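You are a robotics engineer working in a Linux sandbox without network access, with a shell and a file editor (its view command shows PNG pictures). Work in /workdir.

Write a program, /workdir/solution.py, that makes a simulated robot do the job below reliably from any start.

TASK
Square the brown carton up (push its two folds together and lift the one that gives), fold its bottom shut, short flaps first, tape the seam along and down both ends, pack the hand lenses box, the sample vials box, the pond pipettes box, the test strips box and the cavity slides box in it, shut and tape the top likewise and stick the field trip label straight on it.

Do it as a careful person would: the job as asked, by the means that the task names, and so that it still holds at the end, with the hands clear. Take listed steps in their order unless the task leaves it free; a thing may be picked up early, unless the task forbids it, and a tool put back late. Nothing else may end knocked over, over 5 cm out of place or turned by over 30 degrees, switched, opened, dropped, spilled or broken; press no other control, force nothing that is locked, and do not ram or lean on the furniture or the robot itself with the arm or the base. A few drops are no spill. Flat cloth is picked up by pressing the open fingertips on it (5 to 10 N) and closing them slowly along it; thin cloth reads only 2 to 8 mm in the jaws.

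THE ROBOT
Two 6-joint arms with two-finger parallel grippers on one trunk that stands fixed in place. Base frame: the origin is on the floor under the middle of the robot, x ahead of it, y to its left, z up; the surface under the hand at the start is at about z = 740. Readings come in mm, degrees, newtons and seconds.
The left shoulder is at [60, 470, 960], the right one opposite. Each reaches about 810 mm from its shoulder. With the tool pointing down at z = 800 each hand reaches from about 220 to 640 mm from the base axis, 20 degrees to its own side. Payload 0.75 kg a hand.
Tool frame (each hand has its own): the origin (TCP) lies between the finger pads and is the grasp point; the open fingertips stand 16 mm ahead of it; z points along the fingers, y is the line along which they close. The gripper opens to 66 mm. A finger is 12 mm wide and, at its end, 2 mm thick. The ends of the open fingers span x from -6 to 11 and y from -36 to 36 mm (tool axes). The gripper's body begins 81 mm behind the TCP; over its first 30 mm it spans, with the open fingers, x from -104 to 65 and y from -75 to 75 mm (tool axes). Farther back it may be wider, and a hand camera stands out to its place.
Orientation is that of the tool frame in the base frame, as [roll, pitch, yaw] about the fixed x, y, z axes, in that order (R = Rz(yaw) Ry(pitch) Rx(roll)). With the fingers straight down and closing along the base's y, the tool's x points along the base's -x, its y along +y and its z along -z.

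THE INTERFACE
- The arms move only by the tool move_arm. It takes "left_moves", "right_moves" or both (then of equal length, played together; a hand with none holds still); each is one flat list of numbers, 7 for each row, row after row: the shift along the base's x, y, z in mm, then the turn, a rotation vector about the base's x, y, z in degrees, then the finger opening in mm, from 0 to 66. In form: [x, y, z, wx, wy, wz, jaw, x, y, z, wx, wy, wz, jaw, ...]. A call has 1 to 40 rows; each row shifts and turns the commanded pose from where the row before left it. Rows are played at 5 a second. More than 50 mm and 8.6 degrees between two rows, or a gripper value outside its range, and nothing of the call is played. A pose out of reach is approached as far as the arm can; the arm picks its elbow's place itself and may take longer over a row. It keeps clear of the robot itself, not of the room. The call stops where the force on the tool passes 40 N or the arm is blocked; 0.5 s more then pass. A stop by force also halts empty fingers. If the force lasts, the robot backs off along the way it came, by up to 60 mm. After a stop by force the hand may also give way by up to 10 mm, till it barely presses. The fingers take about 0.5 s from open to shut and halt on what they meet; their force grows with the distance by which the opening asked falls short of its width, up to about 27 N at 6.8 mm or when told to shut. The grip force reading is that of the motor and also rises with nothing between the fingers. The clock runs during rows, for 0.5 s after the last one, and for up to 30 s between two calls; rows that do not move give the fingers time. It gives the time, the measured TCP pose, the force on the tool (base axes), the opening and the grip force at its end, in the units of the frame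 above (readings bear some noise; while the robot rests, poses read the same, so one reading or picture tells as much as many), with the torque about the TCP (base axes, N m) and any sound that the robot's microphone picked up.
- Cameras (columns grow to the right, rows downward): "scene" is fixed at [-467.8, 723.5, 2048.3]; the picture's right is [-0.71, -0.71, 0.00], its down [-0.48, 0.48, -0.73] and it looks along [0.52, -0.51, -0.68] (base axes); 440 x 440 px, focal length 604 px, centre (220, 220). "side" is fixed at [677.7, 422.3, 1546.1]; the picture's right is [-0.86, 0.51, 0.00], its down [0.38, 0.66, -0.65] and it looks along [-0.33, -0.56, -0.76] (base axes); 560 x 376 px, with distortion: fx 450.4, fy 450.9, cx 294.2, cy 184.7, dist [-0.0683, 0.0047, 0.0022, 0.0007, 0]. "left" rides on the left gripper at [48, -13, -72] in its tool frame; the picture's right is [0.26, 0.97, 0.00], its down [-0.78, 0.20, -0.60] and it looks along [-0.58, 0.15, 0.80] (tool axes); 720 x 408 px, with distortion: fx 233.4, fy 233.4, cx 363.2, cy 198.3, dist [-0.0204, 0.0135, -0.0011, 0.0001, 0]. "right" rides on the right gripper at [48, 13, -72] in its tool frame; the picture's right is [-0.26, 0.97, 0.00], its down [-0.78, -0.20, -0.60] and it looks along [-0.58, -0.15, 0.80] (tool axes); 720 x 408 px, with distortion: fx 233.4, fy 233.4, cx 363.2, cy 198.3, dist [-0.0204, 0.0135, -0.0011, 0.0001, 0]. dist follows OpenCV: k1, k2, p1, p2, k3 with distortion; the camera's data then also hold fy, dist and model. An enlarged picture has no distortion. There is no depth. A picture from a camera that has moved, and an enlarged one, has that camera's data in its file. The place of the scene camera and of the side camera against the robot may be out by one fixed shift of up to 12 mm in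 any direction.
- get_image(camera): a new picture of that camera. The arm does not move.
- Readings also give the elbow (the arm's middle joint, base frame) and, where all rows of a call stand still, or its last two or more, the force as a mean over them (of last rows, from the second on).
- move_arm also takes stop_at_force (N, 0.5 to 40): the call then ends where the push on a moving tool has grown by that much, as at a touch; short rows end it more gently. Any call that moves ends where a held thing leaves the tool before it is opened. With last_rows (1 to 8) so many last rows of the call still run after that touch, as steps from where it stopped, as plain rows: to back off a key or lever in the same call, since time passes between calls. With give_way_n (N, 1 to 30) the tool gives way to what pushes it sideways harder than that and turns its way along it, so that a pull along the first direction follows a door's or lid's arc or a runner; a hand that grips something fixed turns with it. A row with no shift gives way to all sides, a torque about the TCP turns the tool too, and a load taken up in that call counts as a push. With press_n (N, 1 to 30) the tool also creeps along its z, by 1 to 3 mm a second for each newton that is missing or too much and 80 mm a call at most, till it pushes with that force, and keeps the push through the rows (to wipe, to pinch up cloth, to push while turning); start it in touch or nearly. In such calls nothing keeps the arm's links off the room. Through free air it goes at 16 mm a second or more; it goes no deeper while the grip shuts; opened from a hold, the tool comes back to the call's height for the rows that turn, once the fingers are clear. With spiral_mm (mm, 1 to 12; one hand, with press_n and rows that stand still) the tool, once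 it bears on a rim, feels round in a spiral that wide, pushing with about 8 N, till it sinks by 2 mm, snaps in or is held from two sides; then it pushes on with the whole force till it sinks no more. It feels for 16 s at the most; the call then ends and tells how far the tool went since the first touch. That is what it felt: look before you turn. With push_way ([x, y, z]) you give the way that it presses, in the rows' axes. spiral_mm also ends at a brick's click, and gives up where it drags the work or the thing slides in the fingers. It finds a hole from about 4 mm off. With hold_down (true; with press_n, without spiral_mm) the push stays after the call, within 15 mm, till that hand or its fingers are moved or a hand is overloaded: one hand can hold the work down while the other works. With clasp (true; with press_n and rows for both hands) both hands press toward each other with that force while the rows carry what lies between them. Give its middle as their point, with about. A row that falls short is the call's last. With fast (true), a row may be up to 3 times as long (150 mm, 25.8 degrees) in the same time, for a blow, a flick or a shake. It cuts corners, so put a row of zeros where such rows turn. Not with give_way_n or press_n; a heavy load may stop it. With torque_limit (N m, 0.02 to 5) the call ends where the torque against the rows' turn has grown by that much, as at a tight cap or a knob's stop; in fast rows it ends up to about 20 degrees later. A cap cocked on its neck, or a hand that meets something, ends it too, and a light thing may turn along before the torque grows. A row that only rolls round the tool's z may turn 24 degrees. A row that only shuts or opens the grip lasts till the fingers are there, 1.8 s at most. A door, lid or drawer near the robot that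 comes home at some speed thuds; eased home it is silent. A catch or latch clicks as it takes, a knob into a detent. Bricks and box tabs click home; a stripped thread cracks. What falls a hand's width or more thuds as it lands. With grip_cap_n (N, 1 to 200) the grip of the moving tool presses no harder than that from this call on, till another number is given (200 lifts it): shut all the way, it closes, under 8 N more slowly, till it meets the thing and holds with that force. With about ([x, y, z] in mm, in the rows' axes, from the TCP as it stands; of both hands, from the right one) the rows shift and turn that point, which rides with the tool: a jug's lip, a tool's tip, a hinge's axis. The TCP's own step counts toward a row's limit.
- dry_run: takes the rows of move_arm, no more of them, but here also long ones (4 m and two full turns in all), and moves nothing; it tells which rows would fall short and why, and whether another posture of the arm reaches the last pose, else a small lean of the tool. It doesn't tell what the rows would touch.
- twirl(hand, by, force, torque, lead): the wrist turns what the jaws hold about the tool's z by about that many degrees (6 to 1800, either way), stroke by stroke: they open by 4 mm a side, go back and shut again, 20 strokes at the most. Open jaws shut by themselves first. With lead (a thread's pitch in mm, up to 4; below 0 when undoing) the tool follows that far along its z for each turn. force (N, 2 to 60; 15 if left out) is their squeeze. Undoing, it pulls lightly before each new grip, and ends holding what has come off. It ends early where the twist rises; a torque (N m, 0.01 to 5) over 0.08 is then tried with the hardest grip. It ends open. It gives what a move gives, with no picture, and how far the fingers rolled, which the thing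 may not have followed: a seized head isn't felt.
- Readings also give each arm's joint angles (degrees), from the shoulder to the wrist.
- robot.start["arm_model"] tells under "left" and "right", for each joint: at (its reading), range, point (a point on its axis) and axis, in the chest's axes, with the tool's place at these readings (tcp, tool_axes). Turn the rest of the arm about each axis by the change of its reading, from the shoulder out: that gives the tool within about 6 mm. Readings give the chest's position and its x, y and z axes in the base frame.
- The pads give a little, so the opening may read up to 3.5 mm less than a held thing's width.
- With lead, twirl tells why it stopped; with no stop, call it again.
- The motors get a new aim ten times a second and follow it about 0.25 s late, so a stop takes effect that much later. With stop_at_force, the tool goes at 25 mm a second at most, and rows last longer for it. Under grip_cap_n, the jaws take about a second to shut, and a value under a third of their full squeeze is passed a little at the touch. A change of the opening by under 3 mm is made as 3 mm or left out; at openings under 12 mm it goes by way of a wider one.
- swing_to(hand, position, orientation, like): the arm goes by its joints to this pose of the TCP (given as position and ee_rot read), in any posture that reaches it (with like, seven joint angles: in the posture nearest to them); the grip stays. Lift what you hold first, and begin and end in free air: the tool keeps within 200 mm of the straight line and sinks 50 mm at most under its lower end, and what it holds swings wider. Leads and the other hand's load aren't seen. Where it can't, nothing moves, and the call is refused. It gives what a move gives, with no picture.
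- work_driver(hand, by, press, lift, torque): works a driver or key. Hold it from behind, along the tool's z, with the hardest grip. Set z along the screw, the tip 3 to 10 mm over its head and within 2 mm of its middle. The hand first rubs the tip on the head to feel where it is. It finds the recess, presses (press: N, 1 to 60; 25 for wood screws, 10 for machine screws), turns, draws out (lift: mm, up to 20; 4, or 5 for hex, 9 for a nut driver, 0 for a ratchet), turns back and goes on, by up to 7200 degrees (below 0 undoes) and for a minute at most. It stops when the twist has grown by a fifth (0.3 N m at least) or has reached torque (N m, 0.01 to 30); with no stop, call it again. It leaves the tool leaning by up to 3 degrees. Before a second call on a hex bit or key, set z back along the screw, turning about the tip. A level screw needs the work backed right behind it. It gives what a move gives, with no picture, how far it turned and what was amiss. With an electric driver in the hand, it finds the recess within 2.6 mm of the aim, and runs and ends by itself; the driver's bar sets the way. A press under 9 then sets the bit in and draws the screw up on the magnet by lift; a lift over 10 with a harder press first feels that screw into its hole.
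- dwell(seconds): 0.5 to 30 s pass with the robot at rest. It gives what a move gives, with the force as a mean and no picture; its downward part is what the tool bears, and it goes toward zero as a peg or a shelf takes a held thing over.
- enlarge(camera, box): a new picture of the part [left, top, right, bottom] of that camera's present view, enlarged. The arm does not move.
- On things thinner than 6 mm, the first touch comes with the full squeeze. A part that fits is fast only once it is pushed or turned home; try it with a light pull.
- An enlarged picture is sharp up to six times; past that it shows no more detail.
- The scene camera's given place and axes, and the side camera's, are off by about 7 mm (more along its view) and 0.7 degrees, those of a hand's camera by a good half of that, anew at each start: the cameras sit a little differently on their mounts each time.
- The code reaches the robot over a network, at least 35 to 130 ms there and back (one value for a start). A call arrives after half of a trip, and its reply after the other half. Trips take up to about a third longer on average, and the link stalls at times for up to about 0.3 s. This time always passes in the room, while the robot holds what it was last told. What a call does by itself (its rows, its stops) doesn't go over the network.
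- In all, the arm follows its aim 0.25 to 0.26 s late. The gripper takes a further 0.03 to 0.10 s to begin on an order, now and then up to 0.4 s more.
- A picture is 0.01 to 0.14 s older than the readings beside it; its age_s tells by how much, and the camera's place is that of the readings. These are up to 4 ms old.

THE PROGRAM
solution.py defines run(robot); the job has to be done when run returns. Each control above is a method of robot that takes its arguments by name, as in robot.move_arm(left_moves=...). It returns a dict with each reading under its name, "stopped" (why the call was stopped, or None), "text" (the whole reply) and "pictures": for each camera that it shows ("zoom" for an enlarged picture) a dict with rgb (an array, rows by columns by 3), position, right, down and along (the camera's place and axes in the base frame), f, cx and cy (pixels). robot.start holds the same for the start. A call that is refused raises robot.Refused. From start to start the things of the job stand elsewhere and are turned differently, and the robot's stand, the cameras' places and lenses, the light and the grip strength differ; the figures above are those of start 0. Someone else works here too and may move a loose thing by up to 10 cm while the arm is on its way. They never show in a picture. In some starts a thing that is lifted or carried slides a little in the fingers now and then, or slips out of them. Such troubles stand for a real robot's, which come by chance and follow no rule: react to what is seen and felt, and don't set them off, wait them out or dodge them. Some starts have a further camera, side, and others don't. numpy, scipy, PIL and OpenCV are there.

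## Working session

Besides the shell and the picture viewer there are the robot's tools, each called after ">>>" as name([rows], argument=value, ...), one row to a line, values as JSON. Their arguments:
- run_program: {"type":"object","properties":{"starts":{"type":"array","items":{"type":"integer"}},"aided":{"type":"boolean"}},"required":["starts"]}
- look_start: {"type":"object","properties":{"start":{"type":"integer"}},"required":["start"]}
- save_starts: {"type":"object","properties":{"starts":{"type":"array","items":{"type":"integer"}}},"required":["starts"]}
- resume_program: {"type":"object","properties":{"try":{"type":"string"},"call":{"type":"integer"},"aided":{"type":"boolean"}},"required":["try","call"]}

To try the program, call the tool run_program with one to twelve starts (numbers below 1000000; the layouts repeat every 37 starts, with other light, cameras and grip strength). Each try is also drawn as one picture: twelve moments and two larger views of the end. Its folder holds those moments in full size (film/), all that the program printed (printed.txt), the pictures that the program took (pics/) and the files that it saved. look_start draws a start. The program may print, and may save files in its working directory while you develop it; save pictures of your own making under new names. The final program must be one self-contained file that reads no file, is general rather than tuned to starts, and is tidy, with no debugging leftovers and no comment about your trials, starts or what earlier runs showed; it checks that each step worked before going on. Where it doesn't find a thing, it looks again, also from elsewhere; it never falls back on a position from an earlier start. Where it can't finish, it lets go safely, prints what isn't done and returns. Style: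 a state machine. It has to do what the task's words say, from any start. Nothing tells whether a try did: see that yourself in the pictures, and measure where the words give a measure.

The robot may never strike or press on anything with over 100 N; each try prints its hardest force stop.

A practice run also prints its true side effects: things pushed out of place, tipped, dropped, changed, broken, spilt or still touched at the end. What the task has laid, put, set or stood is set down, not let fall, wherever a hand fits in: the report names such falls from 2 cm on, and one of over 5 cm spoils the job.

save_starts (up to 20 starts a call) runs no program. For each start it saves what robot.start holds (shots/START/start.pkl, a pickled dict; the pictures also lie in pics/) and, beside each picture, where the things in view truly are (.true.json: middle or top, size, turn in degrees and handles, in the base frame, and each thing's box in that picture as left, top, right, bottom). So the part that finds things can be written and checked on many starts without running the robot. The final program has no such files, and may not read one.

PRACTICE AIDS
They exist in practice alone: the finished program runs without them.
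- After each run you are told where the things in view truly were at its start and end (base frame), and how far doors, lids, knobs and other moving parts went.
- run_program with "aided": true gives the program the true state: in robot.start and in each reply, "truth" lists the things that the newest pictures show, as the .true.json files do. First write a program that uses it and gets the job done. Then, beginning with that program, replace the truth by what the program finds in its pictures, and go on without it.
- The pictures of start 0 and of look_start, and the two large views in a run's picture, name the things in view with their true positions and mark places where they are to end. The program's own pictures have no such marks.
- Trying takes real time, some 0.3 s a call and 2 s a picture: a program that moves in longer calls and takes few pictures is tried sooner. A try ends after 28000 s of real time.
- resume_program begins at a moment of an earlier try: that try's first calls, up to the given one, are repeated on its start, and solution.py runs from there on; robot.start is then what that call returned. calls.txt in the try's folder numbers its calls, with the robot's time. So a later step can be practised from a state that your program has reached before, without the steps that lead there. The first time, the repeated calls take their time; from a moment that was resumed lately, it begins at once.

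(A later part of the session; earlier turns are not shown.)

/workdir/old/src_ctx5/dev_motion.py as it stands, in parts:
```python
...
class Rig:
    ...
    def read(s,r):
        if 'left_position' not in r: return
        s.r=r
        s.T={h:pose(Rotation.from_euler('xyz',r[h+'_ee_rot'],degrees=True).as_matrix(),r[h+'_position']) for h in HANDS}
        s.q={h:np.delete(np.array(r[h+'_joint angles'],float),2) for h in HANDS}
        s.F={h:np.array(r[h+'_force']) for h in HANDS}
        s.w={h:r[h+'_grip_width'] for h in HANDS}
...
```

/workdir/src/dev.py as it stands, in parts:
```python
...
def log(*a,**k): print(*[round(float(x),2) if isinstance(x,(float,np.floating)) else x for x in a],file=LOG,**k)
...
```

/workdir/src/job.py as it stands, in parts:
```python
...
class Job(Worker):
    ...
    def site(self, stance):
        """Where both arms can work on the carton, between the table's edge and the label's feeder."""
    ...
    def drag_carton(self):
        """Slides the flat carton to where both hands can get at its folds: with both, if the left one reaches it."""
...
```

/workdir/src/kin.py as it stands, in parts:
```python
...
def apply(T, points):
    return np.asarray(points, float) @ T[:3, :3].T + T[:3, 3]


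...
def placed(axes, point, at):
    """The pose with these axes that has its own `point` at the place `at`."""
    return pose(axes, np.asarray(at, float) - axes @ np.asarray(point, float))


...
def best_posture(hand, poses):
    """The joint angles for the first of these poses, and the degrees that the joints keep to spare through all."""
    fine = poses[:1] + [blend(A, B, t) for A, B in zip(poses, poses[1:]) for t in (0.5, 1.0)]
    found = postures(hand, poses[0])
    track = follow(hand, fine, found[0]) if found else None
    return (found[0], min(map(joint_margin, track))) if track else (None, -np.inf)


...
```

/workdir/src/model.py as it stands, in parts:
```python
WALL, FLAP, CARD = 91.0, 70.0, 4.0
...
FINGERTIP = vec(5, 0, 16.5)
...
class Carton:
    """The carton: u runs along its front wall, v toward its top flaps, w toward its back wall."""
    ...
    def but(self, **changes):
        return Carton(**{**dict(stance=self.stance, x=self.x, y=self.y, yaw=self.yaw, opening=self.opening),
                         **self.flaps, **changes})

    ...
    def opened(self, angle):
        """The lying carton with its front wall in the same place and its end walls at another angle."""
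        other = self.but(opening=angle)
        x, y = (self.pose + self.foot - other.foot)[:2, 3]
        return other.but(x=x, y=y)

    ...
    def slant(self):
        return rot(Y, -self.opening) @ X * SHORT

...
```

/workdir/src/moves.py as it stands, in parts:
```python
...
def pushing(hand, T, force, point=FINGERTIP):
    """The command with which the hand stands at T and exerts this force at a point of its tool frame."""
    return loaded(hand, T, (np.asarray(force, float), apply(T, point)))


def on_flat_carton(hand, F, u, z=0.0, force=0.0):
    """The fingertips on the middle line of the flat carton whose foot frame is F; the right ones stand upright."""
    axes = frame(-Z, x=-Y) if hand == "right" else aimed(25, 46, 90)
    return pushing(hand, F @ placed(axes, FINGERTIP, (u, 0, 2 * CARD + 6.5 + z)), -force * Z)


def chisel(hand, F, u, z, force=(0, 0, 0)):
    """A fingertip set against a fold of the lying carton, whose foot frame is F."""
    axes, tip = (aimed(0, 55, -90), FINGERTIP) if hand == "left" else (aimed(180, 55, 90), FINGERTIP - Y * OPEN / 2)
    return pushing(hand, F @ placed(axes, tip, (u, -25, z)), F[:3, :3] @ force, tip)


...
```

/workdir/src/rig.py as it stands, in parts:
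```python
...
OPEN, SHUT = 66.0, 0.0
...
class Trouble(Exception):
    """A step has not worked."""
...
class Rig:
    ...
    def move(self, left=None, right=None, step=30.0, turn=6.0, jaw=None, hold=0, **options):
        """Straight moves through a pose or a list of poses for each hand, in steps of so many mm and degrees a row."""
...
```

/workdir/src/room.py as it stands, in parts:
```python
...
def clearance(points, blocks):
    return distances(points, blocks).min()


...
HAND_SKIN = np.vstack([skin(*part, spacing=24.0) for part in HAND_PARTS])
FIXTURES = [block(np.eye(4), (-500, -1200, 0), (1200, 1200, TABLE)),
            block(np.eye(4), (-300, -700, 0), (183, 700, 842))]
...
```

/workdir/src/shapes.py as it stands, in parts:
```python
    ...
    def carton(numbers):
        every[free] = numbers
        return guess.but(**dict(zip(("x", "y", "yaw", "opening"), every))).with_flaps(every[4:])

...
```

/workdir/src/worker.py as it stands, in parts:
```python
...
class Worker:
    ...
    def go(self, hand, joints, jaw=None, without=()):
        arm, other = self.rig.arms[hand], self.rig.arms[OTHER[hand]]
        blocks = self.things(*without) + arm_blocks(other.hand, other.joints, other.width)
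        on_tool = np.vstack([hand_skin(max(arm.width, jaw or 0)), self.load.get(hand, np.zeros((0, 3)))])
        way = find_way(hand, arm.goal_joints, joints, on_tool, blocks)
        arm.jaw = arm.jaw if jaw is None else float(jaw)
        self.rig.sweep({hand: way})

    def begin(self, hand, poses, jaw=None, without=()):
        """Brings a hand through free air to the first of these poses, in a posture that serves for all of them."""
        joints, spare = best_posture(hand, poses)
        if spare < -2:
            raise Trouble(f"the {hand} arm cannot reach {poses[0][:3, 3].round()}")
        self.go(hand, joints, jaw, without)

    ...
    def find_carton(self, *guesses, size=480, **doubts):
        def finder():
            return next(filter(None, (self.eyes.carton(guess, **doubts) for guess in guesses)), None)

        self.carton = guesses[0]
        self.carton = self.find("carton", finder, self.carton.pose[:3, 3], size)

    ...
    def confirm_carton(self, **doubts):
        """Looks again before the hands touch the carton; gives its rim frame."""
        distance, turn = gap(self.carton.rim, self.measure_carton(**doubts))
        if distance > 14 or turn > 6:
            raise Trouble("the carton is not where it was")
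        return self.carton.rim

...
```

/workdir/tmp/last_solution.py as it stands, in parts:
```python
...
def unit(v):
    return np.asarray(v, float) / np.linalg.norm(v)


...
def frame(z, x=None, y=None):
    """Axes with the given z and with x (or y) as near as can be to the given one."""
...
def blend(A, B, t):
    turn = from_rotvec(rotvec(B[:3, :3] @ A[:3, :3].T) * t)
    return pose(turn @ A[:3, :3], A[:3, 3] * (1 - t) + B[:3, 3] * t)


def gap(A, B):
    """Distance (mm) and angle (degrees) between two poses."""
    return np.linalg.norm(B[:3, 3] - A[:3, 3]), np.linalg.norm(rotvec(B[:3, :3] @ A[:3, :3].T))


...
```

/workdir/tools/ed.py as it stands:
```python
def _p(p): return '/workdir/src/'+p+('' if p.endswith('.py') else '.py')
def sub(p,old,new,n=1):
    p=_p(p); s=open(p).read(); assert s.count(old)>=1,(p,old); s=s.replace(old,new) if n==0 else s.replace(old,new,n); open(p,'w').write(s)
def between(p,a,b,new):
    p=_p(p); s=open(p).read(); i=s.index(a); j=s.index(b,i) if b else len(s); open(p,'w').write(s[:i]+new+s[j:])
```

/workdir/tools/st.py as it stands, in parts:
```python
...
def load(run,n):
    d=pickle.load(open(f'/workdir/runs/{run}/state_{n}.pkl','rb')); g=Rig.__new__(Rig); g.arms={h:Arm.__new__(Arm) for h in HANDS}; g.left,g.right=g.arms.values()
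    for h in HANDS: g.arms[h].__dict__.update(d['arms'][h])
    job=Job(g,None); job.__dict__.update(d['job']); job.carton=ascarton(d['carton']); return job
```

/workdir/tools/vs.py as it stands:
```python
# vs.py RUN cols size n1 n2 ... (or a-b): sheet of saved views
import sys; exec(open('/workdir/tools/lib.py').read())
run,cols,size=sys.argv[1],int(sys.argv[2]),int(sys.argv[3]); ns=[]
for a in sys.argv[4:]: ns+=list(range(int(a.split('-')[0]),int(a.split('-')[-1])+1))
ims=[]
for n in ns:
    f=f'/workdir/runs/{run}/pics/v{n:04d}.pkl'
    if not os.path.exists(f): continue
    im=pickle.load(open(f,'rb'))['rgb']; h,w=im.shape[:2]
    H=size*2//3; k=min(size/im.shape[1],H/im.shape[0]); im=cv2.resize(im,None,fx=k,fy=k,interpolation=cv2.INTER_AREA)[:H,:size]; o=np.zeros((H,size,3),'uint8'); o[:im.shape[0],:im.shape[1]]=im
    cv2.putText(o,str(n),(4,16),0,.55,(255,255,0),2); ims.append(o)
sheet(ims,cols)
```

```bash
cd /workdir && for s in 12 15 17 18 14 19; do echo "--- $s"; grep -A14 -m1 "== drag_carton" runs/134_start$s/log.txt | cut -c1-170; done
```

```text
--- 12
== drag_carton 95 t146
   C #100 LRscsi 356 0.87 d0.7 ly [ 418.4 -240.7  -73.5    2. ] [0 0 0 0] | err [-0.8  1.1  0.5  0. ] [0 0 0 0] 
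   C #109 LRscsi 351 0.80 d0.8 ly [ 398.5 -202.9  -78.6    2. ] [0 0 0 0] | err [-1.4  1.4  0.5  0. ] [0 0 0 0] 
   C #114 LRscsi 345 0.86 d0.8 ly [ 399.9 -203.3  -78.7    2. ] [0 0 0 0] | err [0.  1.  0.4 0. ] [0 0 0 0] 
   C #123 LRscsi 365 0.86 d0.8 ly [ 401.3 -198.9  -79.5    2. ] [0 0 0 0] | err [0.2 0.4 0.4 0. ] [0 0 0 0] 
   C #128 LRscsi 339 0.82 d0.8 ly [ 399.7 -197.5  -79.3    2. ] [0 0 0 0] | err [-1.5  1.7  0.5  0. ] [0 0 0 0] 
   C #137 LRscsi 345 0.82 d0.8 ly [ 400.  -196.7  -79.5    2. ] [0 0 0 0] | err [-0.2  1.6  0.3  0. ] [0 0 0 0] 
   C #142 LRscsi 338 0.83 d0.7 ly [ 399.9 -196.8  -79.4    2. ] [0 0 0 0] | err [-0.3  1.5  0.4  0. ] [0 0 0 0] 
   C #151 LRscsi 331 0.79 d0.8 ly [ 399.  -193.4  -79.8    2. ] [0 0 0 0] | err [-0.7  2.1  0.4  0. ] [0 0 0 0] 
!! TROUBLE drag_carton 151 the flat carton does not follow the hands
   PEEK 152 Bb=0 Bt=0 Bw=178 Fb=0 Ft=0 Lb=0 Lt=0 Lw=2 Rb=-0 Rt=-0 Rw=2
== take_stock 152 t0
   C #159 LRscsi 386 0.87 d0.7 ly [ 398.1 -193.6  -79.8    1.6] [0 0 0 0] | err [-1.6  1.9  0.5 -0.4] [0 0 0 0] 
   C #165 LRscsi 502 0.91 d0.7 ly [ 400.  -195.1  -79.9    1.4] [0 0 0 0] | err [ 0.5  0.4  0.4 -0.6] [0 0 0 0] 
   hand lenses  #170 Lscsi 174 0.94 d0.8 [458.3 348.9 756.  163.7] | err [-2.  -0.2  0.  -0.2] 
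--- 15
== drag_carton 93 t145
   C #98 LRscsi 401 0.96 d0.7 ly [ 370.4 -213.3 -125.     2. ] [0 0 0 0] | err [ 0.6 -0.1  0.2  0. ] [0 0 0 0] 
   C #107 LRscsi 376 0.97 d0.7 ly [ 346.6 -196.7 -121.6    2. ] [0 0 0 0] | err [-0.1 -0.4  0.3  0. ] [0 0 0 0] 
   C #112 LRscsi 333 0.96 d0.7 ly [ 346.3 -196.6 -121.7    2. ] [0 0 0 0] | err [-0.4 -0.4  0.3  0. ] [0 0 0 0] 
   C #121 LRscsi 362 0.97 d0.7 ly [ 344.7 -194.6 -120.8    2. ] [0 0 0 0] | err [ 0.  -0.4  0.3  0. ] [0 0 0 0] 
   C #126 LRscsi 326 0.98 d0.7 ly [ 344.5 -194.2 -120.8    2. ] [0 0 0 0] | err [-0.1 -0.2  0.3  0. ] [0 0 0 0] 
   C #135 LRscsi 360 0.97 d0.7 ly [ 344.4 -194.1 -120.7    2. ] [0 0 0 0] | err [-0.4 -0.8  0.3  0. ] [0 0 0 0] 
   C #140 LRscsi 320 0.97 d0.7 ly [ 344.4 -194.  -120.7    2. ] [0 0 0 0] | err [-0.3 -0.6  0.3  0. ] [0 0 0 0] 
   C #149 LRscsi 362 0.98 d0.7 ly [ 344.6 -192.5 -120.5    2. ] [0 0 0 0] | err [-0.5 -0.3  0.2  0. ] [0 0 0 0] 
!! TROUBLE drag_carton 149 the flat carton does not follow the hands
   PEEK 150 Bb=0 Bt=0 Bw=178 Fb=0 Ft=0 Lt=0 Lw=2 Rt=-0 Rw=2
== take_stock 150 t0
   C #156 Lscsi 313 0.98 d0.9 ly [ 344.6 -192.8 -120.5    2.4] [0 0 0 0] | err [-0.5 -0.6  0.3  0.4] [0 0 0 0] 
   C #162 LRscsi 534 0.97 d0.6 ly [ 345.  -193.4 -120.7    1.9] [0 0 0 0] | err [ 0.1 -1.3  0.  -0.1] [0 0 0 0] 
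   hand lenses  #167 Lscsi 107 0.99 d0.9 [401.6 192.6 756.  140.8] | err [-0.8 -0.1  0.  -0.4] 
--- 17
== drag_carton 76 t110
   C #80 Rscsi 316 0.93 d0.8 ly [ 323.9 -199.6  -95.1    2. ] [0 0 0 0] | err [-0.8  0.3  0.3  0. ] [0 0 0 0] 
   C #89 LRscsi 366 0.93 d0.6 ly [ 341.1 -191.5  -95.2    2. ] [0 0 0 0] | err [-0.1  0.6  0.3  0. ] [0 0 0 0] 
   C #94 LRscsi 342 0.92 d0.7 ly [ 340.9 -191.6  -95.3    2. ] [0 0 0 0] | err [-0.3  0.5  0.2  0. ] [0 0 0 0] 
   C #103 LRscsi 352 0.91 d0.6 ly [ 342.  -191.   -95.3    2. ] [0 0 0 0] | err [-0.2  0.6  0.2  0. ] [0 0 0 0] 
   C #108 LRscsi 344 0.92 d0.7 ly [ 342.  -191.1  -95.3    2. ] [0 0 0 0] | err [-0.2  0.5  0.2  0. ] [0 0 0 0] 
   C #117 LRscsi 353 0.94 d0.6 ly [ 343.1 -190.4  -95.3    2. ] [0 0 0 0] | err [-0.1  0.5  0.2  0. ] [0 0 0 0] 
   C #122 LRscsi 336 0.90 d0.7 ly [ 342.8 -190.1  -95.2    2. ] [0 0 0 0] | err [-0.4  0.8  0.3  0. ] [0 0 0 0] 
   C #131 LRscsi 356 0.93 d0.6 ly [ 343.4 -190.4  -95.3    2. ] [0 0 0 0] | err [0.1 0.5 0.2 0. ] [0 0 0 0] 
!! TROUBLE drag_carton 131 the flat carton does not follow the hands
   PEEK 132 Bb=0 Bt=0 Bw=178 Fb=0 Ft=0 Lb=0 Lt=0 Lw=2 Rb=-0 Rt=-0 Rw=2
== take_stock 132 t0
   C #138 Lscsi 324 0.89 d0.8 ly [ 344.5 -190.8  -95.4    1.7] [0 0 0 0] | err [ 1.1  0.1  0.2 -0.3] [0 0 0 0] 
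   C #144 LRscsi 544 0.93 d0.6 ly [ 344.9 -191.1  -95.3    1.6] [0 0 0 0] | err [ 1.7 -0.2  0.2 -0.4] [0 0 0 0] 
   hand lenses  #149 Lscsi 171 0.92 d0.9 [513.6 349.1 756.  165.5] | err [0.4 1.2 0.  0.3] 
--- 18
== drag_carton 97 t140
   C #102 LRscsi 366 0.87 d0.7 ly [ 436.2 -201.8  -53.     2. ] [0 0 0 0] | err [ 1.6  0.4 -0.2  0. ] [0 0 0 0] 
   C #111 LRscsi 396 0.91 d0.7 ly [ 374.9 -196.7  -54.4    2. ] [0 0 0 0] | err [ 0.6 -0.1  0.1  0. ] [0 0 0 0] 
   C #116 LRscsi 380 0.94 d0.7 ly [ 374.3 -197.6  -54.3    2. ] [0 0 0 0] | err [-0.1 -1.   0.1  0. ] [0 0 0 0] 
   C #125 LRscsi 416 0.87 d0.7 ly [ 362.  -195.3  -65.9    2. ] [0 0 0 0] | err [ 1.1  0.3 -0.   0. ] [0 0 0 0] 
   C #130 LRscsi 354 0.85 d0.7 ly [ 362.  -196.3  -65.7    2. ] [0 0 0 0] | err [ 1.  -0.7  0.1  0. ] [0 0 0 0] 
   C #139 LRscsi 427 0.91 d0.7 ly [ 356.4 -196.   -72.3    2. ] [0 0 0 0] | err [1.1 0.1 0.  0. ] [0 0 0 0] 
   C #144 LRscsi 374 0.89 d0.7 ly [ 356.4 -196.2  -72.1    2. ] [0 0 0 0] | err [ 1.  -0.1  0.2  0. ] [0 0 0 0] 
   C #153 LRscsi 428 0.91 d0.7 ly [ 356.2 -195.8  -72.2    2. ] [0 0 0 0] | err [ 0.7 -0.1  0.   0. ] [0 0 0 0] 
!! TROUBLE drag_carton 153 the flat carton does not follow the hands
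   PEEK 154 Bb=0 Bt=0 Bw=178 Fb=0 Ft=0 Lb=0 Lt=0 Lw=2 Rb=-0 Rt=-0 Rw=2
== take_stock 154 t0
   C #160 Lscsi 319 0.97 d1.0 ly [ 355.8 -196.3  -72.2    2.1] [0 0 0 0] | err [ 0.6 -0.5 -0.1  0.1] [0 0 0 0] 
   C #166 LRscsi 544 0.92 d0.7 ly [ 356.2 -195.7  -72.4    2.3] [0 0 0 0] | err [ 0.8  0.2 -0.1  0.3] [0 0 0 0] 
   hand lenses  #170 scsi 61 0.92 d2.4 [285.3 349.3 756.  152.1] | err [-0.3 -1.2  0.   0.2] 
--- 14
== drag_carton 73 t103
   C #77 Rscsi 360 0.93 d0.8 ly [ 344.9 -250.3  -86.     2. ] [0 0 0 0] | err [ 1.  -0.6  0.1  0. ] [0 0 0 0] 
   C #85 Rscsi 344 0.92 d0.8 ly [ 353.7 -198.4  -90.7    2. ] [0 0 0 0] | err [ 0.8 -0.4  0.1  0. ] [0 0 0 0] 
== open_carton 85 t0
   C #91 LRscsi 426 0.94 d0.8 ly [ 354.5 -196.9  -90.6    2. ] [0 0 0 0] | err [1.8 1.2 0.1 0. ] [0 0 0 0] 
   span 348.8 348.38 12.64 3.69 7.16
   C #109 LRscsi 451 0.90 d0.7 ly [ 355.9 -143.7  -93.3   77.1] [0 0 0 0] | err [ 0.5 -2.5 -0.   1.6] [0 0 0 0] 
== stand_bottom_up 109 t0
   C #115 LRscsi 429 0.90 d0.8 ly [ 355.9 -139.   -93.6   74.6] [0 0 0 0] | err [ 0.3  2.1 -0.3 -0.9] [0 0 0 0] 
   C #127 LRscsi 330 0.82 d0.7 bo [ 315.  -156.7  -91.9   86.5] [-1  2 -1  2] | err [-0.  -2.3  0.2 -2.1] [-1  0  0  0] 
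== brace_carton 127 t0
   C #132 LRscsi 377 0.83 d0.6 bo [ 315.4 -158.1  -91.9   87.3] [ 0  2 -2  4] | err [ 0.4 -3.6  0.2 -1.3] [0 0 0 0] 
   C #142 LRscsi 411 0.88 d0.6 bo [ 319.  -159.1  -89.1   82.3] [-3  2 27  3] | err [-0.2 -2.7  0.3 -0.3] [-2  0 25  0] 
== fold_short_flaps 142 t0
   C #148 LRscsi 369 0.84 d0.7 bo [ 322.7 -159.9  -88.9   82.2] [-4  5 27  3] | err [ 3.5 -3.4  0.5 -0.4] [-2  0 25  0] 
--- 19
== drag_carton 131 t221
   C #135 Rscsi 283 0.92 d0.8 ly [ 318.7 -170.5 -108.1    2. ] [0 0 0 0] | err [ 2.6  1.5 -0.2  0. ] [0 0 0 0] 
   C #144 LRscsi 318 0.90 d0.8 ly [ 344.4 -188.9  -99.8    2. ] [0 0 0 0] | err [ 3.  -0.2 -0.1  0. ] [0 0 0 0] 
   C #149 LRscsi 317 0.89 d0.8 ly [ 344.8 -188.5  -99.8    2. ] [0 0 0 0] | err [ 3.4  0.2 -0.1  0. ] [0 0 0 0] 
   C #158 LRscsi 295 0.88 d0.8 ly [ 345.  -191.1  -94.1    2. ] [0 0 0 0] | err [ 2.8  0.1 -0.2  0. ] [0 0 0 0] 
== open_carton 158 t0
   C #164 LRscsi 283 0.80 d0.8 ly [ 346.4 -189.8  -93.7    2. ] [0 0 0 0] | err [4.1 1.3 0.3 0. ] [0 0 0 0] 
   span 348.2 347.72 12.2 5.6 5.87
   C #182 LRscsi 372 0.78 d0.8 ly [ 351.  -130.7  -95.    76.6] [0 0 0 0] | err [ 2.6  4.  -0.1 -0.3] [0 0 0 0] 
== stand_bottom_up 182 t0
   C #188 LRscsi 340 0.77 d0.9 ly [ 348.9 -130.6  -94.7   76.2] [0 0 0 0] | err [ 0.4  4.1  0.1 -0.7] [0 0 0 0] 
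   C #200 LRscsi 256 0.79 d0.8 bo [ 326.  -158.2  -89.4   87.2] [1 4 1 4] | err [ 0.2  0.2 -0.8 -1.1] [1 0 0 0] 
== brace_carton 200 t0
   C #205 LRscsi 350 0.80 d0.7 bo [ 325.2 -159.7  -89.    88.1] [1 1 2 3] | err [-0.7 -1.3 -0.4 -0.2] [0 0 0 0] 
   C #215 LRscsi 358 0.81 d0.7 bo [ 322.3 -160.2  -89.    82.7] [-1  4 26  4] | err [ 1.9 -0.1  0.2 -0.2] [-2  0 25  0] 
```

```bash
cd /workdir && ls old; grep -n "def drag_carton" -A42 old/src_ctx13a/job.py; grep -n "def on_flat_carton" -A6 old/src_ctx13a/moves.py; for r in runs/11[69]_* runs/12[0-3]_*; do n=$(awk '/== drag_carton/{f=1} /== open_carton/{if(f)exit} f&&/^   C/{gsub(/.*ly /,"");gsub(/\].*/,"]");print}' $r/log.txt | tr '\n' ' '); [ -n "$n" ] && echo "$r $n" | sed 's/  */ /g' | cut -c1-330; done
```

```text
src_ctx10a
src_ctx11a
src_ctx12a
src_ctx13a
src_ctx14a
src_ctx5
src_ctx9
144:    def drag_carton(self):
145-        """Slides the flat carton to where both hands can get at its folds."""
146-        rig, goal = self.rig, self.carton.but(opening=2.0, **self.site("lying"))
147-        for _ in range(4):
148-            F, G = self.carton.foot, goal.foot
149-            distance, turn = gap(F, G)
150-            if distance < 18 and turn < 5 and self.carton.opening < 15:
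151-                return "open_carton"
152-            swings = max(0, int(np.ceil((5 * turn - distance) / 100)))
153-            way = [on_flat_carton(shifted(blend(F, G, t), 25 * Y * np.sin(2 * np.pi * swings * t)), force=6)
154-                   for t in np.linspace(0, 1, 4 * max(swings, 1) + 1)]
155-            self.begin("right", [on_flat_carton(F, 70 + self.carton.slant[2])] + way, OPEN)
156-            self.confirm_carton()
157-            rig.move(right=on_flat_carton(F, 12), step=15)
158-            rig.move(right=way[0], step=2.5, hold=1)
159-            rig.move(right=way[1:], step=10, turn=3, hold=1)
160-            rig.move(right=[on_flat_carton(G), on_flat_carton(G, 90)])
161-            creased = self.carton.opening > 5
162-            self.find_carton(goal.opened(2.0 + 6 * creased), opening=15.0 * creased)
163-        raise Trouble("the flat carton does not follow the hand")
164-
165-    def open_carton(self):
166-        """Pushes the two folds together, lifts the one that gives and bends it past square."""
167-        rig, F = self.rig, self.carton.foot
168-        left_end, right_end = -LONG / 2, LONG / 2 + SHORT
169-        ajar = (self.carton.opening - 2.5) * (self.carton.opening > 5)
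170-        tips = {"left": FINGERTIP, "right": FINGERTIP - Y * OPEN / 2}
171-
172-        def tip(hand):
173-            return apply(rig.arms[hand].pose, tips[hand])
174-
175-        def span():
176-            return np.linalg.norm(tip("left") - tip("right"))
177-
178-        self.begin("left", [chisel("left", F, left_end - 14, z) for z in (45, 0)], SHUT)
179-        self.begin("right", [chisel("right", F, right_end + 14, 45)] + [raised_fold(F, a) for a in (0, 45, 90, 135)], OPEN)
180-        self.confirm_carton()
181-        F = self.carton.foot
182-        rig.move(left=chisel("left", F, left_end - 14, 8), right=chisel("right", F, right_end + 14, 8), step=15)
183-        rig.move(left=chisel("left", F, left_end - 14, 0, -6 * Z), right=chisel("right", F, right_end + 14, 0, -6 * Z),
184-                 step=4, hold=1)
185-        heights = ((1.5, 4.5), (1.0, 4.5), (1.5, 4.0), (1.0, 5.0))[self.tries["open_carton", 0] % 4]
186-        FL, FR = (shifted(F, Z * (tip(hand)[2] - MAT + height)) for hand, height in zip(HANDS, heights))
11:def on_flat_carton(F, z=0.0, force=0.0):
12-    """The open right fingertips, upright on the middle of the flat carton whose foot frame is F."""
13-    return pushing("right", F @ placed(frame(-Z, x=-Y), FINGERTIP, (82, 0, 2 * CARD + 6.5 + z)), -force * Z)
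14-
15-
16-def chisel(hand, F, u, z, force=(0, 0, 0)):
17-    """A fingertip set against a fold of the lying carton, whose foot frame is F."""
runs/116_start0 [ 398.9 -274.4 -93.8 0.6] [ 354.6 -202.4 -89.5 2. ] 
runs/116_start2 [ 268.3 -259.5 -90.9 2. ] [ 347.4 -193.7 -90.1 2. ] 
runs/116_start31 [ 439.1 -195.5 -87. 2. ] [ 358.1 -196.5 -88.6 2. ] 
runs/116_start35 [ 376.4 -266.5 -82.5 2. ] [ 358.7 -199.2 -74.1 2. ] [ 358.5 -199.1 -74.1 2. ] [ 358.3 -175.2 -75.1 2. ] [ 358. -175.1 -75.1 2. ] [ 354.9 -192.7 -80.6 2. ] [ 354.8 -192.3 -80.7 2. ] [ 353.3 -192.3 -82.5 2. ] [ 353.4 -191.8 -82.6 2.1] [ 354.3 -194.1 -82.4 1.1] [ 354.5 -192.7 -82.3 1.1] [ 354.5 -178.9 -83.6 2. ] [ 
runs/119_start1 [ 387. -121.8 -65.5 1.9] [ 368.8 -174.8 -68.5 2. ] [ 367.9 -175.5 -68.4 2. ] [ 359.6 -182.2 -70.6 2. ] [ 360.1 -182.6 -70.6 2. ] [ 357.5 -177.2 -74.4 2. ] [ 358.5 -177.9 -74.5 2. ] [ 354.9 -185. -79.5 2. ] [ 355.7 -184.9 -79.3 1.2] [ 355.5 -183.9 -79.4 1.6] [ 355.3 -184.9 -79.4 1.6] [ 355.9 -185.6 -81.8 2. ] [ 35
runs/119_start10 [ 378.6 -295.4 -90.2 2. ] [ 353.6 -197.1 -89.8 2. ] 
runs/119_start4 [ 407.5 -217.1 -73. 2. ] [ 362.1 -198.1 -77.5 2. ] [ 362. -198.6 -77.6 2. ] [ 353.9 -197.5 -82.1 2. ] [ 354. -197.8 -82.1 2. ] [ 356.3 -195.1 -81.7 2. ] [ 356.7 -195.2 -81.7 2. ] [ 354.3 -198. -87.7 2. ] [ 354.6 -198.6 -87.7 1.8] [ 353.7 -197.1 -87.6 2.2] 
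runs/119_start6 [ 348.3 -267.1 -97. 2. ] [ 354.9 -195.7 -91.4 2. ] 
runs/119_start7 [ 392.8 -167. -103.5 1.8] [ 354.8 -187. -95.1 2. ] [ 354.9 -186.8 -95.1 2. ] [ 351.3 -194.3 -91.8 2. ] 
runs/119_start9 [ 393.4 -222.7 -73.3 2. ] [ 361.4 -195.6 -74.9 2. ] [ 361.6 -198.2 -74.4 2. ] [ 358.1 -196.9 -82.2 2. ] [ 358.4 -201.5 -82. 2. ] [ 353.9 -198.4 -85.3 2. ] 
runs/122_start1 [ 386.4 -121.8 -65.4 2. ] [ 353.5 -190.9 -88. 2. ] awk: fatal: cannot open file `runs/120_start1/log.txt' for reading: No such file or directory
```

```bash
cd /workdir && cat > tmp/s6.py <<'E'
exec(open('/workdir/tools/lib.py').read())
for x in (335,350,385):
  for y in (-195,-175):
    out=[]
    for yaw in (-130,-120,-105,-90,-75,-60,-50):
        F=Carton('lying',x,y,yaw,2.).foot; G=Carton('lying',x,y,-90,2.).foot
        l=[chisel('left',F,-119,z) for z in (45,0)]+[chisel('left',G,-105,0)]
        r=[chisel('right',F,259,z) for z in (45,0)]+[chisel('right',G,245,0)]
        def fix(T,h):
            tip=FINGERTIP if h=='left' else FINGERTIP-Y*OPEN/2
            return placed(chisel(h,G,0,0)[:3,:3],tip,apply(T,tip))
        out.append(f"{yaw}: {best_posture('left',l)[1]:.0f}/{best_posture('left',[fix(T,'left') for T in l])[1]:.0f} {best_posture('right',r)[1]:.0f}/{best_posture('right',[fix(T,'right') for T in r])[1]:.0f} c{min(clearance(apply(T,HAND_SKIN),FIXTURES[1:]) for T in l+r):.0f}/{min(clearance(apply(fix(T,h),HAND_SKIN),FIXTURES[1:]) for h,w in (('left',l),('right',r)) for T in w):.0f}")
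    print(x,y,' | '.join(out))
import json,glob
for s in range(37):
    for f in sorted(glob.glob(f'/workdir/shots/{s}/pics/*.true.json')):
        t=json.load(open(f)); t=t['things'] if isinstance(t,dict) else t
        c=[x for x in t if x['name'].startswith('brown carton')and 'yaw' in x]
        if c: print(s,round(c[0]['yaw']),end='; '); break
E
python3 tmp/s6.py; grep -n "def best_posture" -A22 src/kin.py
```

```text
335 -195 -130: -inf/13 2/15 c-50/-38 | -120: 8/16 10/19 c-36/-24 | -105: 16/16 22/27 c7/19 | -90: 16/16 33/33 c67/67 | -75: 0/12 33/33 c-0/19 | -60: -28/8 33/33 c-50/-24 | -50: -2/6 30/33 c-69/-49
335 -175 -130: -inf/16 -5/17 c-50/-38 | -120: 11/16 11/19 c-36/-24 | -105: 16/16 22/27 c7/19 | -90: 16/16 32/32 c67/67 | -75: 1/12 32/32 c-0/19 | -60: -28/8 32/32 c-50/-24 | -50: -36/6 30/32 c-69/-49
350 -195 -130: -inf/11 7/18 c-49/-34 | -120: 5/17 12/21 c-25/-9 | -105: 18/18 25/30 c22/34 | -90: 18/18 34/34 c82/82 | -75: 1/13 34/34 c15/34 | -60: -30/9 34/34 c-39/-9 | -50: -70/8 28/34 c-66/-34
350 -175 -130: -inf/14 1/19 c-49/-34 | -120: 8/18 14/22 c-25/-9 | -105: 18/18 25/30 c22/34 | -90: 18/18 32/32 c82/82 | -75: 2/13 32/32 c15/34 | -60: -30/9 32/32 c-39/-9 | -50: -38/7 28/32 c-66/-34
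385 -195 -130: -inf/5 11/24 c-23/1 | -120: -8/12 19/28 c6/26 | -105: 16/20 28/33 c57/69 | -90: 22/22 36/36 c117/117 | -75: 5/17 36/36 c50/69 | -60: -34/13 30/36 c-7/26 | -50: -58/11 23/32 c-42/1
385 -175 -130: -inf/8 10/26 c-23/1 | -120: -0/15 17/28 c6/26 | -105: 18/21 26/32 c57/69 | -90: 21/21 35/35 c117/117 | -75: 5/16 35/35 c50/69 | -60: -33/12 29/35 c-7/26 | -50: -39/10 23/32 c-42/1
0 -93; 1 -65; 2 -91; 3 -100; 4 -72; 5 -95; 6 -96; 7 -104; 8 -90; 9 -73; 10 -90; 11 -108; 12 -74; 13 -106; 14 -87; 15 -124; 16 -76; 17 -96; 18 -53; 19 -108; 20 -66; 21 -118; 22 -81; 23 -62; 24 -98; 25 -106; 26 -94; 27 -85; 28 -94; 29 -52; 30 -87; 31 -86; 32 -59; 33 -77; 34 -85; 35 -82; 36 -75; 154:def best_posture(hand, poses):
155-    """The joint angles for the first of these poses, and the degrees that the joints keep to spare through all."""
156-    fine = poses[:1] + [blend(A, B, t) for A, B in zip(poses, poses[1:]) for t in (0.5, 1.0)]
157-    found = postures(hand, poses[0])
158-    track = follow(hand, fine, found[0]) if found else None
159-    return (found[0], min(map(joint_margin, track))) if track else (None, -np.inf)
160-
161-
162-def sag(hand, q):
163-    """How far each joint hangs below its command under the arm's own weight (degrees)."""
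164-    T, elbow, wrist = forward(hand, q)
165-    s, top = SIDE[hand], SHOULDER[hand]
166-    across, forearm = rot(Z, s * q[0])[:, 1], unit(wrist - elbow)
167-    masses = [(0.8, top + 0.7 * (elbow - top)), (0.73, elbow + 187 * forearm), (0.67, wrist + 82 * T[:3, 2])]
168-
169-    def torque(axis, point, first):
170-        return sum(axis @ np.cross(at - point, -0.00981 * mass * Z) for mass, at in masses[first:])
171-
172-    pitch = rot(forearm, s * q[3]) @ across
173-    return vec(0, 0.13 * torque(across, top, 0), 0.14 * torque(across, elbow, 1),
174-               0.7 * torque(s * forearm, wrist, 2), 0.2 * torque(pitch, wrist, 2), 0)
175-
176-
```

```bash
cd /workdir && grep -n "==\|!!" runs/134_start17/log.txt | tail -22; awk '/== tape_left_wall/{f=1} f' runs/134_start17/log.txt | head -60 | cut -c1-230
```

```text
59:== fold_short_flaps 231 t0
65:== fold_near_flap 256 t0
69:== fold_far_flap 269 t0
71:== check_flaps 283 t344
74:== fetch_gun 287 t0
79:== tape_left_wall 314 t0
103:== tape_seam 344 t0
116:== tape_right_wall 352 t423
118:!! TROUBLE tape_right_wall 353 a move fell short: stopped in row 3 (left hand): the force on the tool passed its limit at 40 N (the readings are from after the stop); the commanded pose is now the measured one
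120:== take_stock 354 t0
135:!! TROUBLE take_stock 397 the carton is not to be seen
137:== take_stock 398 t0
151:!! TROUBLE take_stock 433 the carton is not to be seen
153:== take_stock 434 t0
167:!! TROUBLE take_stock 469 the carton is not to be seen
169:== take_stock 470 t0
183:!! TROUBLE take_stock 505 the carton is not to be seen
185:== take_stock 506 t0
199:!! TROUBLE take_stock 541 the carton is not to be seen
201:== take_stock 542 t0
215:!! TROUBLE take_stock 577 the carton is not to be seen
217:== give_up 578 t0
== tape_left_wall 314 t0
   miss [-2.2 -0.7  0.2] [0. 0. 0.] 0 -143 -20
   hang #319 Rscsi 342 0.78 d0.7 [25.4 -0.5 -0.3  4.8  4.5] | true [24.   0.2] roller err [0.5 0.  0.5]
   C #323 LRscsi 294 0.87 d0.9 bo [ 322.8 -149.8  -88.7   89.2] [90 90 90 90] | err [-0.8  2.1 -0.   1.1] [90 89 90 90] 
   miss [ 0.8  1.5 -0.7] [-1.5 -0.5  0.2] 0 -131 -46
   miss [ 0.4  0.6 -0.6] [-0.9  0.6 -0.4] 0 -131 -46
   miss [-1.1 -3.2  1.1] [-0.6  1.  -0.8] 0 -121 -46
   miss [-1.2 -2.6  0.5] [-0.6 -1.2 -0. ] 1 -121 -46
   miss [-0.6 -2.4  0.6] [-0.6 -3.   0.3] 2 -121 -46
330 t389 r p[ 308.3  -25.8 1098.8] e[-9.1 10.8 -4.9] F[-2. -0. -7.] w23.0  heard=rip
   miss [-0.2 -1.8 -0.3] [-0.6 -4.7  0.7] 3 -121 -46
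   miss [-0.2 -0.4  1.4] [-0.6 -6.   0.5] 3 -121 -46
332 t392 r p[ 304.2  -33.4 1116.9] e[-11.5  11.8  -7.8] F[ 1. 11. -8.] w23.0  heard=rip
   miss [-1.   3.9  1.4] [-0.6 -6.3  1.5] 3 -121 -26
333 t394 r p[ 309.1  -46.1 1137.5] e[-9.3 12.  -7.9] F[ 6. 22.  3.] w23.0  heard=rip
   miss [-0.9 -0.6  0.4] [-0.6 -3.6  2.5] 3 -121 -6
   miss [ 1.8  2.6 -2.3] [-0.6 -4.   2.7] 3 -106 23
   miss [-0.1  1.8 -1.8] [ 0.6 -2.2  1.2] 0 -91 22
   miss [ 0.8 -0.3 -0.9] [ 0.6 -0.9 -0.1] 0 -91 22
337 t402 r p[ 308.1  -89.5 1157. ] e[1.3 0.9 5.3] F[ 0.  4. 14.] w21.8  heard=rip
   miss [ 1.4 -1.1 -0.9] [ 1.1 -1.1 -0.7] 0 -90 14
   hang #340 Rscsi 335 0.77 d0.6 [25.8 -0.3 -0.3  6.7  4.8] | true [24.   0.1] roller err [ 1.3  1.4 -0.5]
   C #344 LRscsi 268 0.87 d0.8 bo [ 316.6 -149.3  -88.6   88.7] [90 90 90 90] | err [-1.3  2.3  0.2  0.7] [90 90 90 90] 
   roller -89.93 6.21 12.9
== tape_seam 344 t0
346 t410 r p[ 299.9 -150.1 1151.3] e[-1.3 -0.4  5.9] F[4. 8. 8.] w21.8  heard=rip
   miss [-0.1  4.7 -0.2] [ 2.1 -1.9 -0.7] 0 -65 14
347 t412 r p[ 303.7 -209.4 1139. ] e[-2.6  1.4  6.5] F[3. 5. 9.] w21.8  heard=rip
   miss [ 0.8  1.3 -0.8] [ 2.   1.4 -0.7] 0 -40 14
348 t415 r p[ 307.5 -275.9 1119. ] e[-1.2  2.4  5.9] F[4. 4. 5.] w22.1  heard=rip
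   miss [ 1.4 -1.7 -1.7] [ 2.6  2.4 -0.7] 0 -10 14
349 t417 r p[ 307.5 -335.9 1096.4] e[-0.9  3.2  5.4] F[6. 4. 5.] w22.4  heard=rip
   miss [-0.8 -0.6 -1.5] [ 3.5  1.2 -0.7] 0 20 14
350 t420 r p[ 309.8 -392.4 1061.7] e[1.2 2.1 1.3] F[1. 2. 6.] w22.7  heard=rip
   miss [-0.5  2.4  1.2] [ 3.   0.8 -0.7] 0 48 14
351 t422 r p[ 312.4 -444.  1022.9] e[ 0.7 -0.3  0.3] F[2. 1. 5.] w22.7  heard=rip
   miss [-2.5 -0.4  0.8] [ 2.6  2.5 -0.7] 0 74 14
== tape_right_wall 352 t423
353 t424 l p[ 251.9 -110.9  933.3] e[ -61.1 -109.    -5.5] F[ 1. -2. -0.] w0.0 stopped in row 3 (left hand): the force on the tool passed its limit at 40 N (the readings are from after the stop); the commanded pose is now the meas
!! TROUBLE tape_right_wall 353 a move fell short: stopped in row 3 (left hand): the force on the tool passed its limit at 40 N (the readings are from after the stop); the commanded pose is now the measured one
   PEEK 354 Bb=90 Bw=92 Fb=90 Ft=2 Lb=90 Lw=88 Rb=90
== take_stock 354 t0
356 t431 r p[ 487.9 -508.9 1048.8] e[ 0.5  0.8 -3.4] F[-8.  2. -8.] w21.8  heard=snap
   C #368 scsi 0 0.00 d20.0 NONE | true [286.  404.6  34.6  88. ] [90 90 90 90] res 235
   lookout carton right
   C #372 scsiRscsi 0 0.00 d20.0 NONE | true [283.5 389.7  34.7  88. ] [90 90 90 90] res 235
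   lookout carton left
   C #377 scsiLRscsi 58 0.06 d1.6 NONE | true [215.1 -19.7 -26.9  88. ] [90 90 90 90] res 210
   lookout carton right
   C #382 scsiLRscsi 176 0.11 d1.4 NONE | true [214.6 -21.  -27.4  88. ] [90 90 90 90] res 212
   lookout carton right
   C #387 scsiLRscsi 257 0.12 d1.3 NONE | true [214.7 -22.2 -27.6  88. ] [90 90 90 90] res 213
   lookout carton left
   C #392 scsiLRscsi 279 0.10 d1.3 NONE | true [280.7  32.   -0.6  88.5] [90 90 90 90] res 158
   lookout carton left
   C #397 scsiLRscsi 120 0.04 d1.4 NONE | true [281.6  41.5  10.   88.5] [90 90 90 90] res 158
!! TROUBLE take_stock 397 the carton is not to be seen
   PEEK 398 Bb=90 Bw=92 Fb=90 Ft=1 Lb=90 Lt=0 Lw=88 Rb=90
== take_stock 398 t0
   C #404 scsi 48 0.22 d2.3 NONE | true [292.7  78.5  11.7  88.5] [90 90 90 90] res 83
```

```bash
cd /workdir && python3 tools/vs.py 134_start17 4 400 341-358; sed -n 345,356p runs/134_start17/calls.txt
```

```text
345 407.3 s move_arm
346 409.6 s move_arm
347 412.0 s move_arm
348 414.6 s move_arm
349 417.1 s move_arm
350 419.5 s move_arm
351 421.9 s move_arm
352 423.1 s move_arm
353 424.3 s move_arm
354 424.3 s enlarge
355 426.1 s move_arm
356 430.7 s move_arm
```

View /workdir/tmp/a.png

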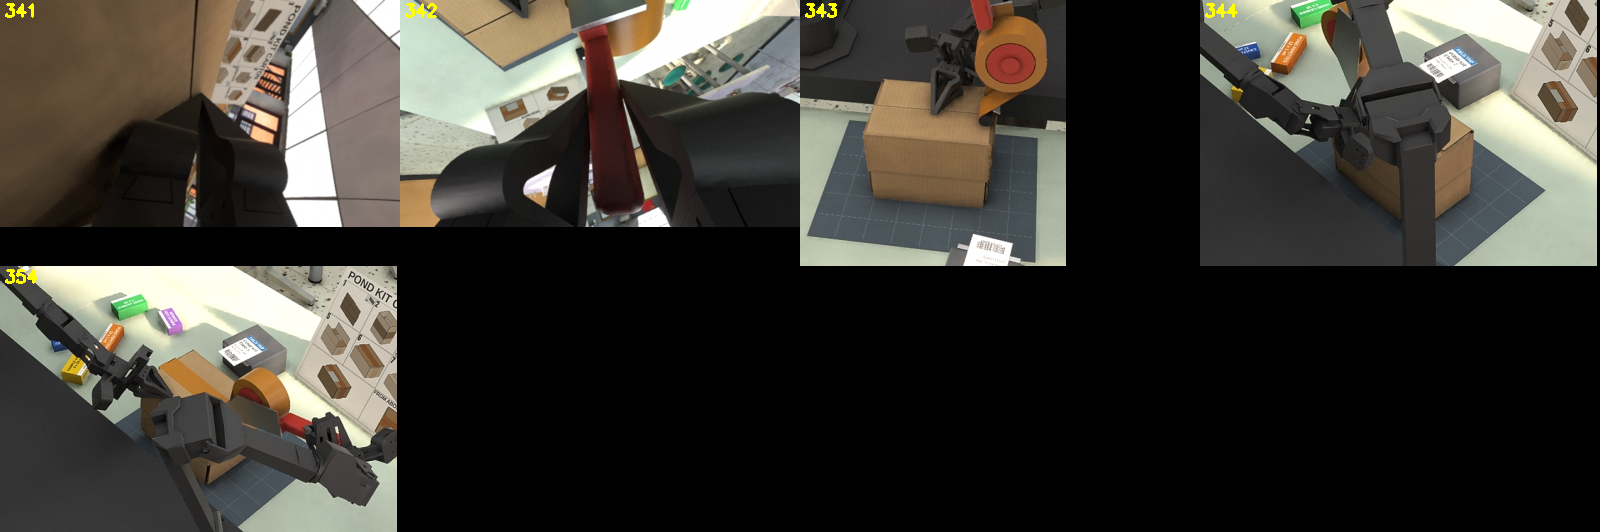

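```bash
cd /workdir && cat > tmp/e1.py <<'E'
exec(open('/workdir/tools/ed.py').read())
between('job','    def drag_carton','    def open_carton','''    def drag_carton(self):
        """Walks the flat carton to where both hands can get at its folds, each time by the end that has farther to go."""
        rig, goal = self.rig, self.carton.but(opening=2.0, **self.site("lying"))
        for _ in range(6):
            F, G = self.carton.foot, goal.foot
            distance, turn = gap(F, G)
            if distance < 18 and turn < 5 and self.carton.opening < 15:
                return "open_carton"
            ways = []
            for u in (82,) if self.carton.opening > 15 else (82, -62):
                shift = apply(G, u * X) - apply(F, u * X)
                way = [on_flat_carton(F, u, 70 + self.carton.slant[2]), on_flat_carton(F, u, 12), on_flat_carton(F, u, 0, -6 * Z),
                       *(on_flat_carton(blend(F, G, t), u, 0, 2 * unit(shift) - 6 * Z) for t in np.linspace(0.25, 1, 4)),
                       on_flat_carton(G, u), on_flat_carton(G, u, 90)]
                ways.append((best_posture("right", way)[1] > 5, np.linalg.norm(shift) + 0.2 * np.sign(u) * shift @ F[:3, 0], way))
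            way = max(ways, key=lambda way: way[:2])[2]
            log("   drag", [(w[0], round(w[1])) for w in ways])  # dev
            self.begin("right", way, OPEN)
            self.confirm_carton()
            rig.move(right=way[1], step=15)
            rig.move(right=way[2], step=2.5, hold=1)
            rig.move(right=way[3:7], step=10, turn=3, hold=1)
            rig.move(right=way[7:])
            creased = self.carton.opening > 5
            self.find_carton(goal.opened(2.0 + 6 * creased), opening=15.0 * creased)
        raise Trouble("the flat carton does not follow the hand")

''')
between('moves','def on_flat_carton','def chisel','''def on_flat_carton(F, u, z=0.0, force=(0, 0, 0)):
    """The open right fingertips, upright on the middle line of the flat carton whose foot frame is F."""
    return pushing("right", F @ placed(frame(-Z, x=-Y), FINGERTIP, (u, 0, 2 * CARD + 6.5 + z)), force)


''')
E
python3 tmp/e1.py; awk '/== fetch_label/{f=1} f' runs/134_start18/log.txt | grep -v "^   \(hand\|samp\|pond\|test\|cavi\)" | head -40 | cut -c1-200
```

```text
== fetch_label 987 t0
   field trip l #993 LRscsi 127 0.53 d1.6 [ 651.7  -79.4  818.1 -110.4] | err [-0.3  0.6  3.1  0.7] 
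   label plan right 34 38 [-2.6  9.7  0. ]
   field trip l #998 LRscsi 145 0.60 d1.1 [ 650.9  -79.9  818.1 -110.4] | err [-1.1  0.1  3.1  0.7] 
   LABEL 1004 w 0.3 tip [622.1 -71.7 831.1] e [ 2.  -3.1 -1.3] [655. -82. 827.] yaw -111 tilt 3 [815.0, 838.0] rip snap rip snap
   field trip l #1009 LRscsi 5 0.02 d11.3 NONE | true [619. -67. 881.] -110.08 46
== lay_label 1009 t0
   C #1016 LRscsi 309 0.82 d0.8 up [ 364.3 -150.7  -94.3   88.4] [90 90 90 90] | err [ 0.1  0.2 -0.2  0.4] [90 90 90 90] 
   label held #1020 LRscsi 26 0.11 d1.4 [ 0.2 -3.3 -5.7  7.7 -1. ]
   lookout label left
   label held #1025 scsiLRscsi 79 0.17 d0.9 [ 0.4 -3.8 -5.5  7.  -1.1]
   lookout label left
   label held #1030 scsiLRscsi 118 0.17 d0.8 [ 0.1 -3.9 -5.   6.9 -1.2]
   lookout label left
   label held #1035 scsiLRscsi 157 0.17 d0.8 [ 0.6 -3.8 -4.2  4.  -0.3]
!! TROUBLE lay_label 1035 the label is not to be seen
   PEEK 1036 Bt=90 Bw=92 Ft=90 Lb=90 Lt=90 Lw=88 Rt=90 Rw=88 hand[-37.4   1.9 -70. ]t0 samp[ 32.9   1.  -69. ]t0 pond[  1.1  -2.3 -38. ]t4 test[-50.1 -16.1 -40. ]t0 cavi[ 56.3 -17.4 -40. ]t0
== take_stock 1036 t0
   C #1043 Lscsi 252 0.87 d1.5 up [ 363.5 -151.2  -93.9   88.6] [83 88 84 90] | err [-0.8 -0.7  0.3  0.6] [90 90 84 90] 
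   C #1049 LRscsi 446 0.83 d0.8 up [ 365.  -150.9  -94.1   87.9] [86 89 84 89] | err [ 0.7  0.  -0.  -0.1] [90 90 90 90] 
== lay_label 1051 t1347
   C #1057 LRscsi 246 0.76 d0.7 up [ 364.9 -151.7  -94.    87.6] [86 89 84 89] | err [ 0.6 -0.8  0.1 -0.4] [90 90 90 90] 
   label held #1061 LRscsi 3 0.01 d4.0 [-0.1  0.  -1.   5.1  0.1]
   lookout label left
   label held #1066 scsiLRscsi 19 0.04 d2.1 [-1.1  4.4 -0.4  4.4 -0.2]
   lookout label left
   label held #1071 scsiLRscsi 27 0.04 d1.9 [-1.   4.5  0.6  2.9 -0.1]
   lookout label left
   label held #1076 scsiLRscsi 121 0.13 d1.9 [-0.   7.4  1.5  0.6 -8.6]
!! TROUBLE lay_label 1076 the label is not to be seen
   PEEK 1077 Bt=90 Bw=92 Ft=90 Lb=90 Lt=90 Lw=88 Rt=90 Rw=88 hand[-38.3   1.5 -69. ]t0 samp[ 32.    0.2 -69. ]t0 pond[  0.1  -3.  -38. ]t4 test[-51.1 -16.4 -40. ]t0 cavi[ 55.3 -18.3 -40. ]t0
== take_stock 1077 t0
   C #1084 Lscsi 233 0.84 d1.4 up [ 363.3 -150.9  -93.8   89.1] [ 82  88  81 -76] | err [-1.  -0.4  0.4  1.1] [90 90 81 90] 
   C #1090 LRscsi 410 0.80 d0.8 up [ 364.6 -151.9  -94.1   87.3] [80 84 84 10] | err [ 0.4 -1.  -0.1 -0.7] [90 90 90 90] 
== lay_label 1092 t1398
   C #1098 LRscsi 236 0.79 d0.7 up [ 365.  -152.8  -94.1   86.3] [80 84 84 10] | err [ 0.8 -1.9 -0.1 -1.7] [90 90 90 90] 
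   label held #1102 LRscsi 15 0.07 d2.2 [-3.4  6.1 -2.4 10.3 -0.5]
   lookout label left
   label held #1107 scsiLRscsi 24 0.05 d2.3 [-4.4  6.4 -2.2 10.5 -0.5]
   lookout label left
```

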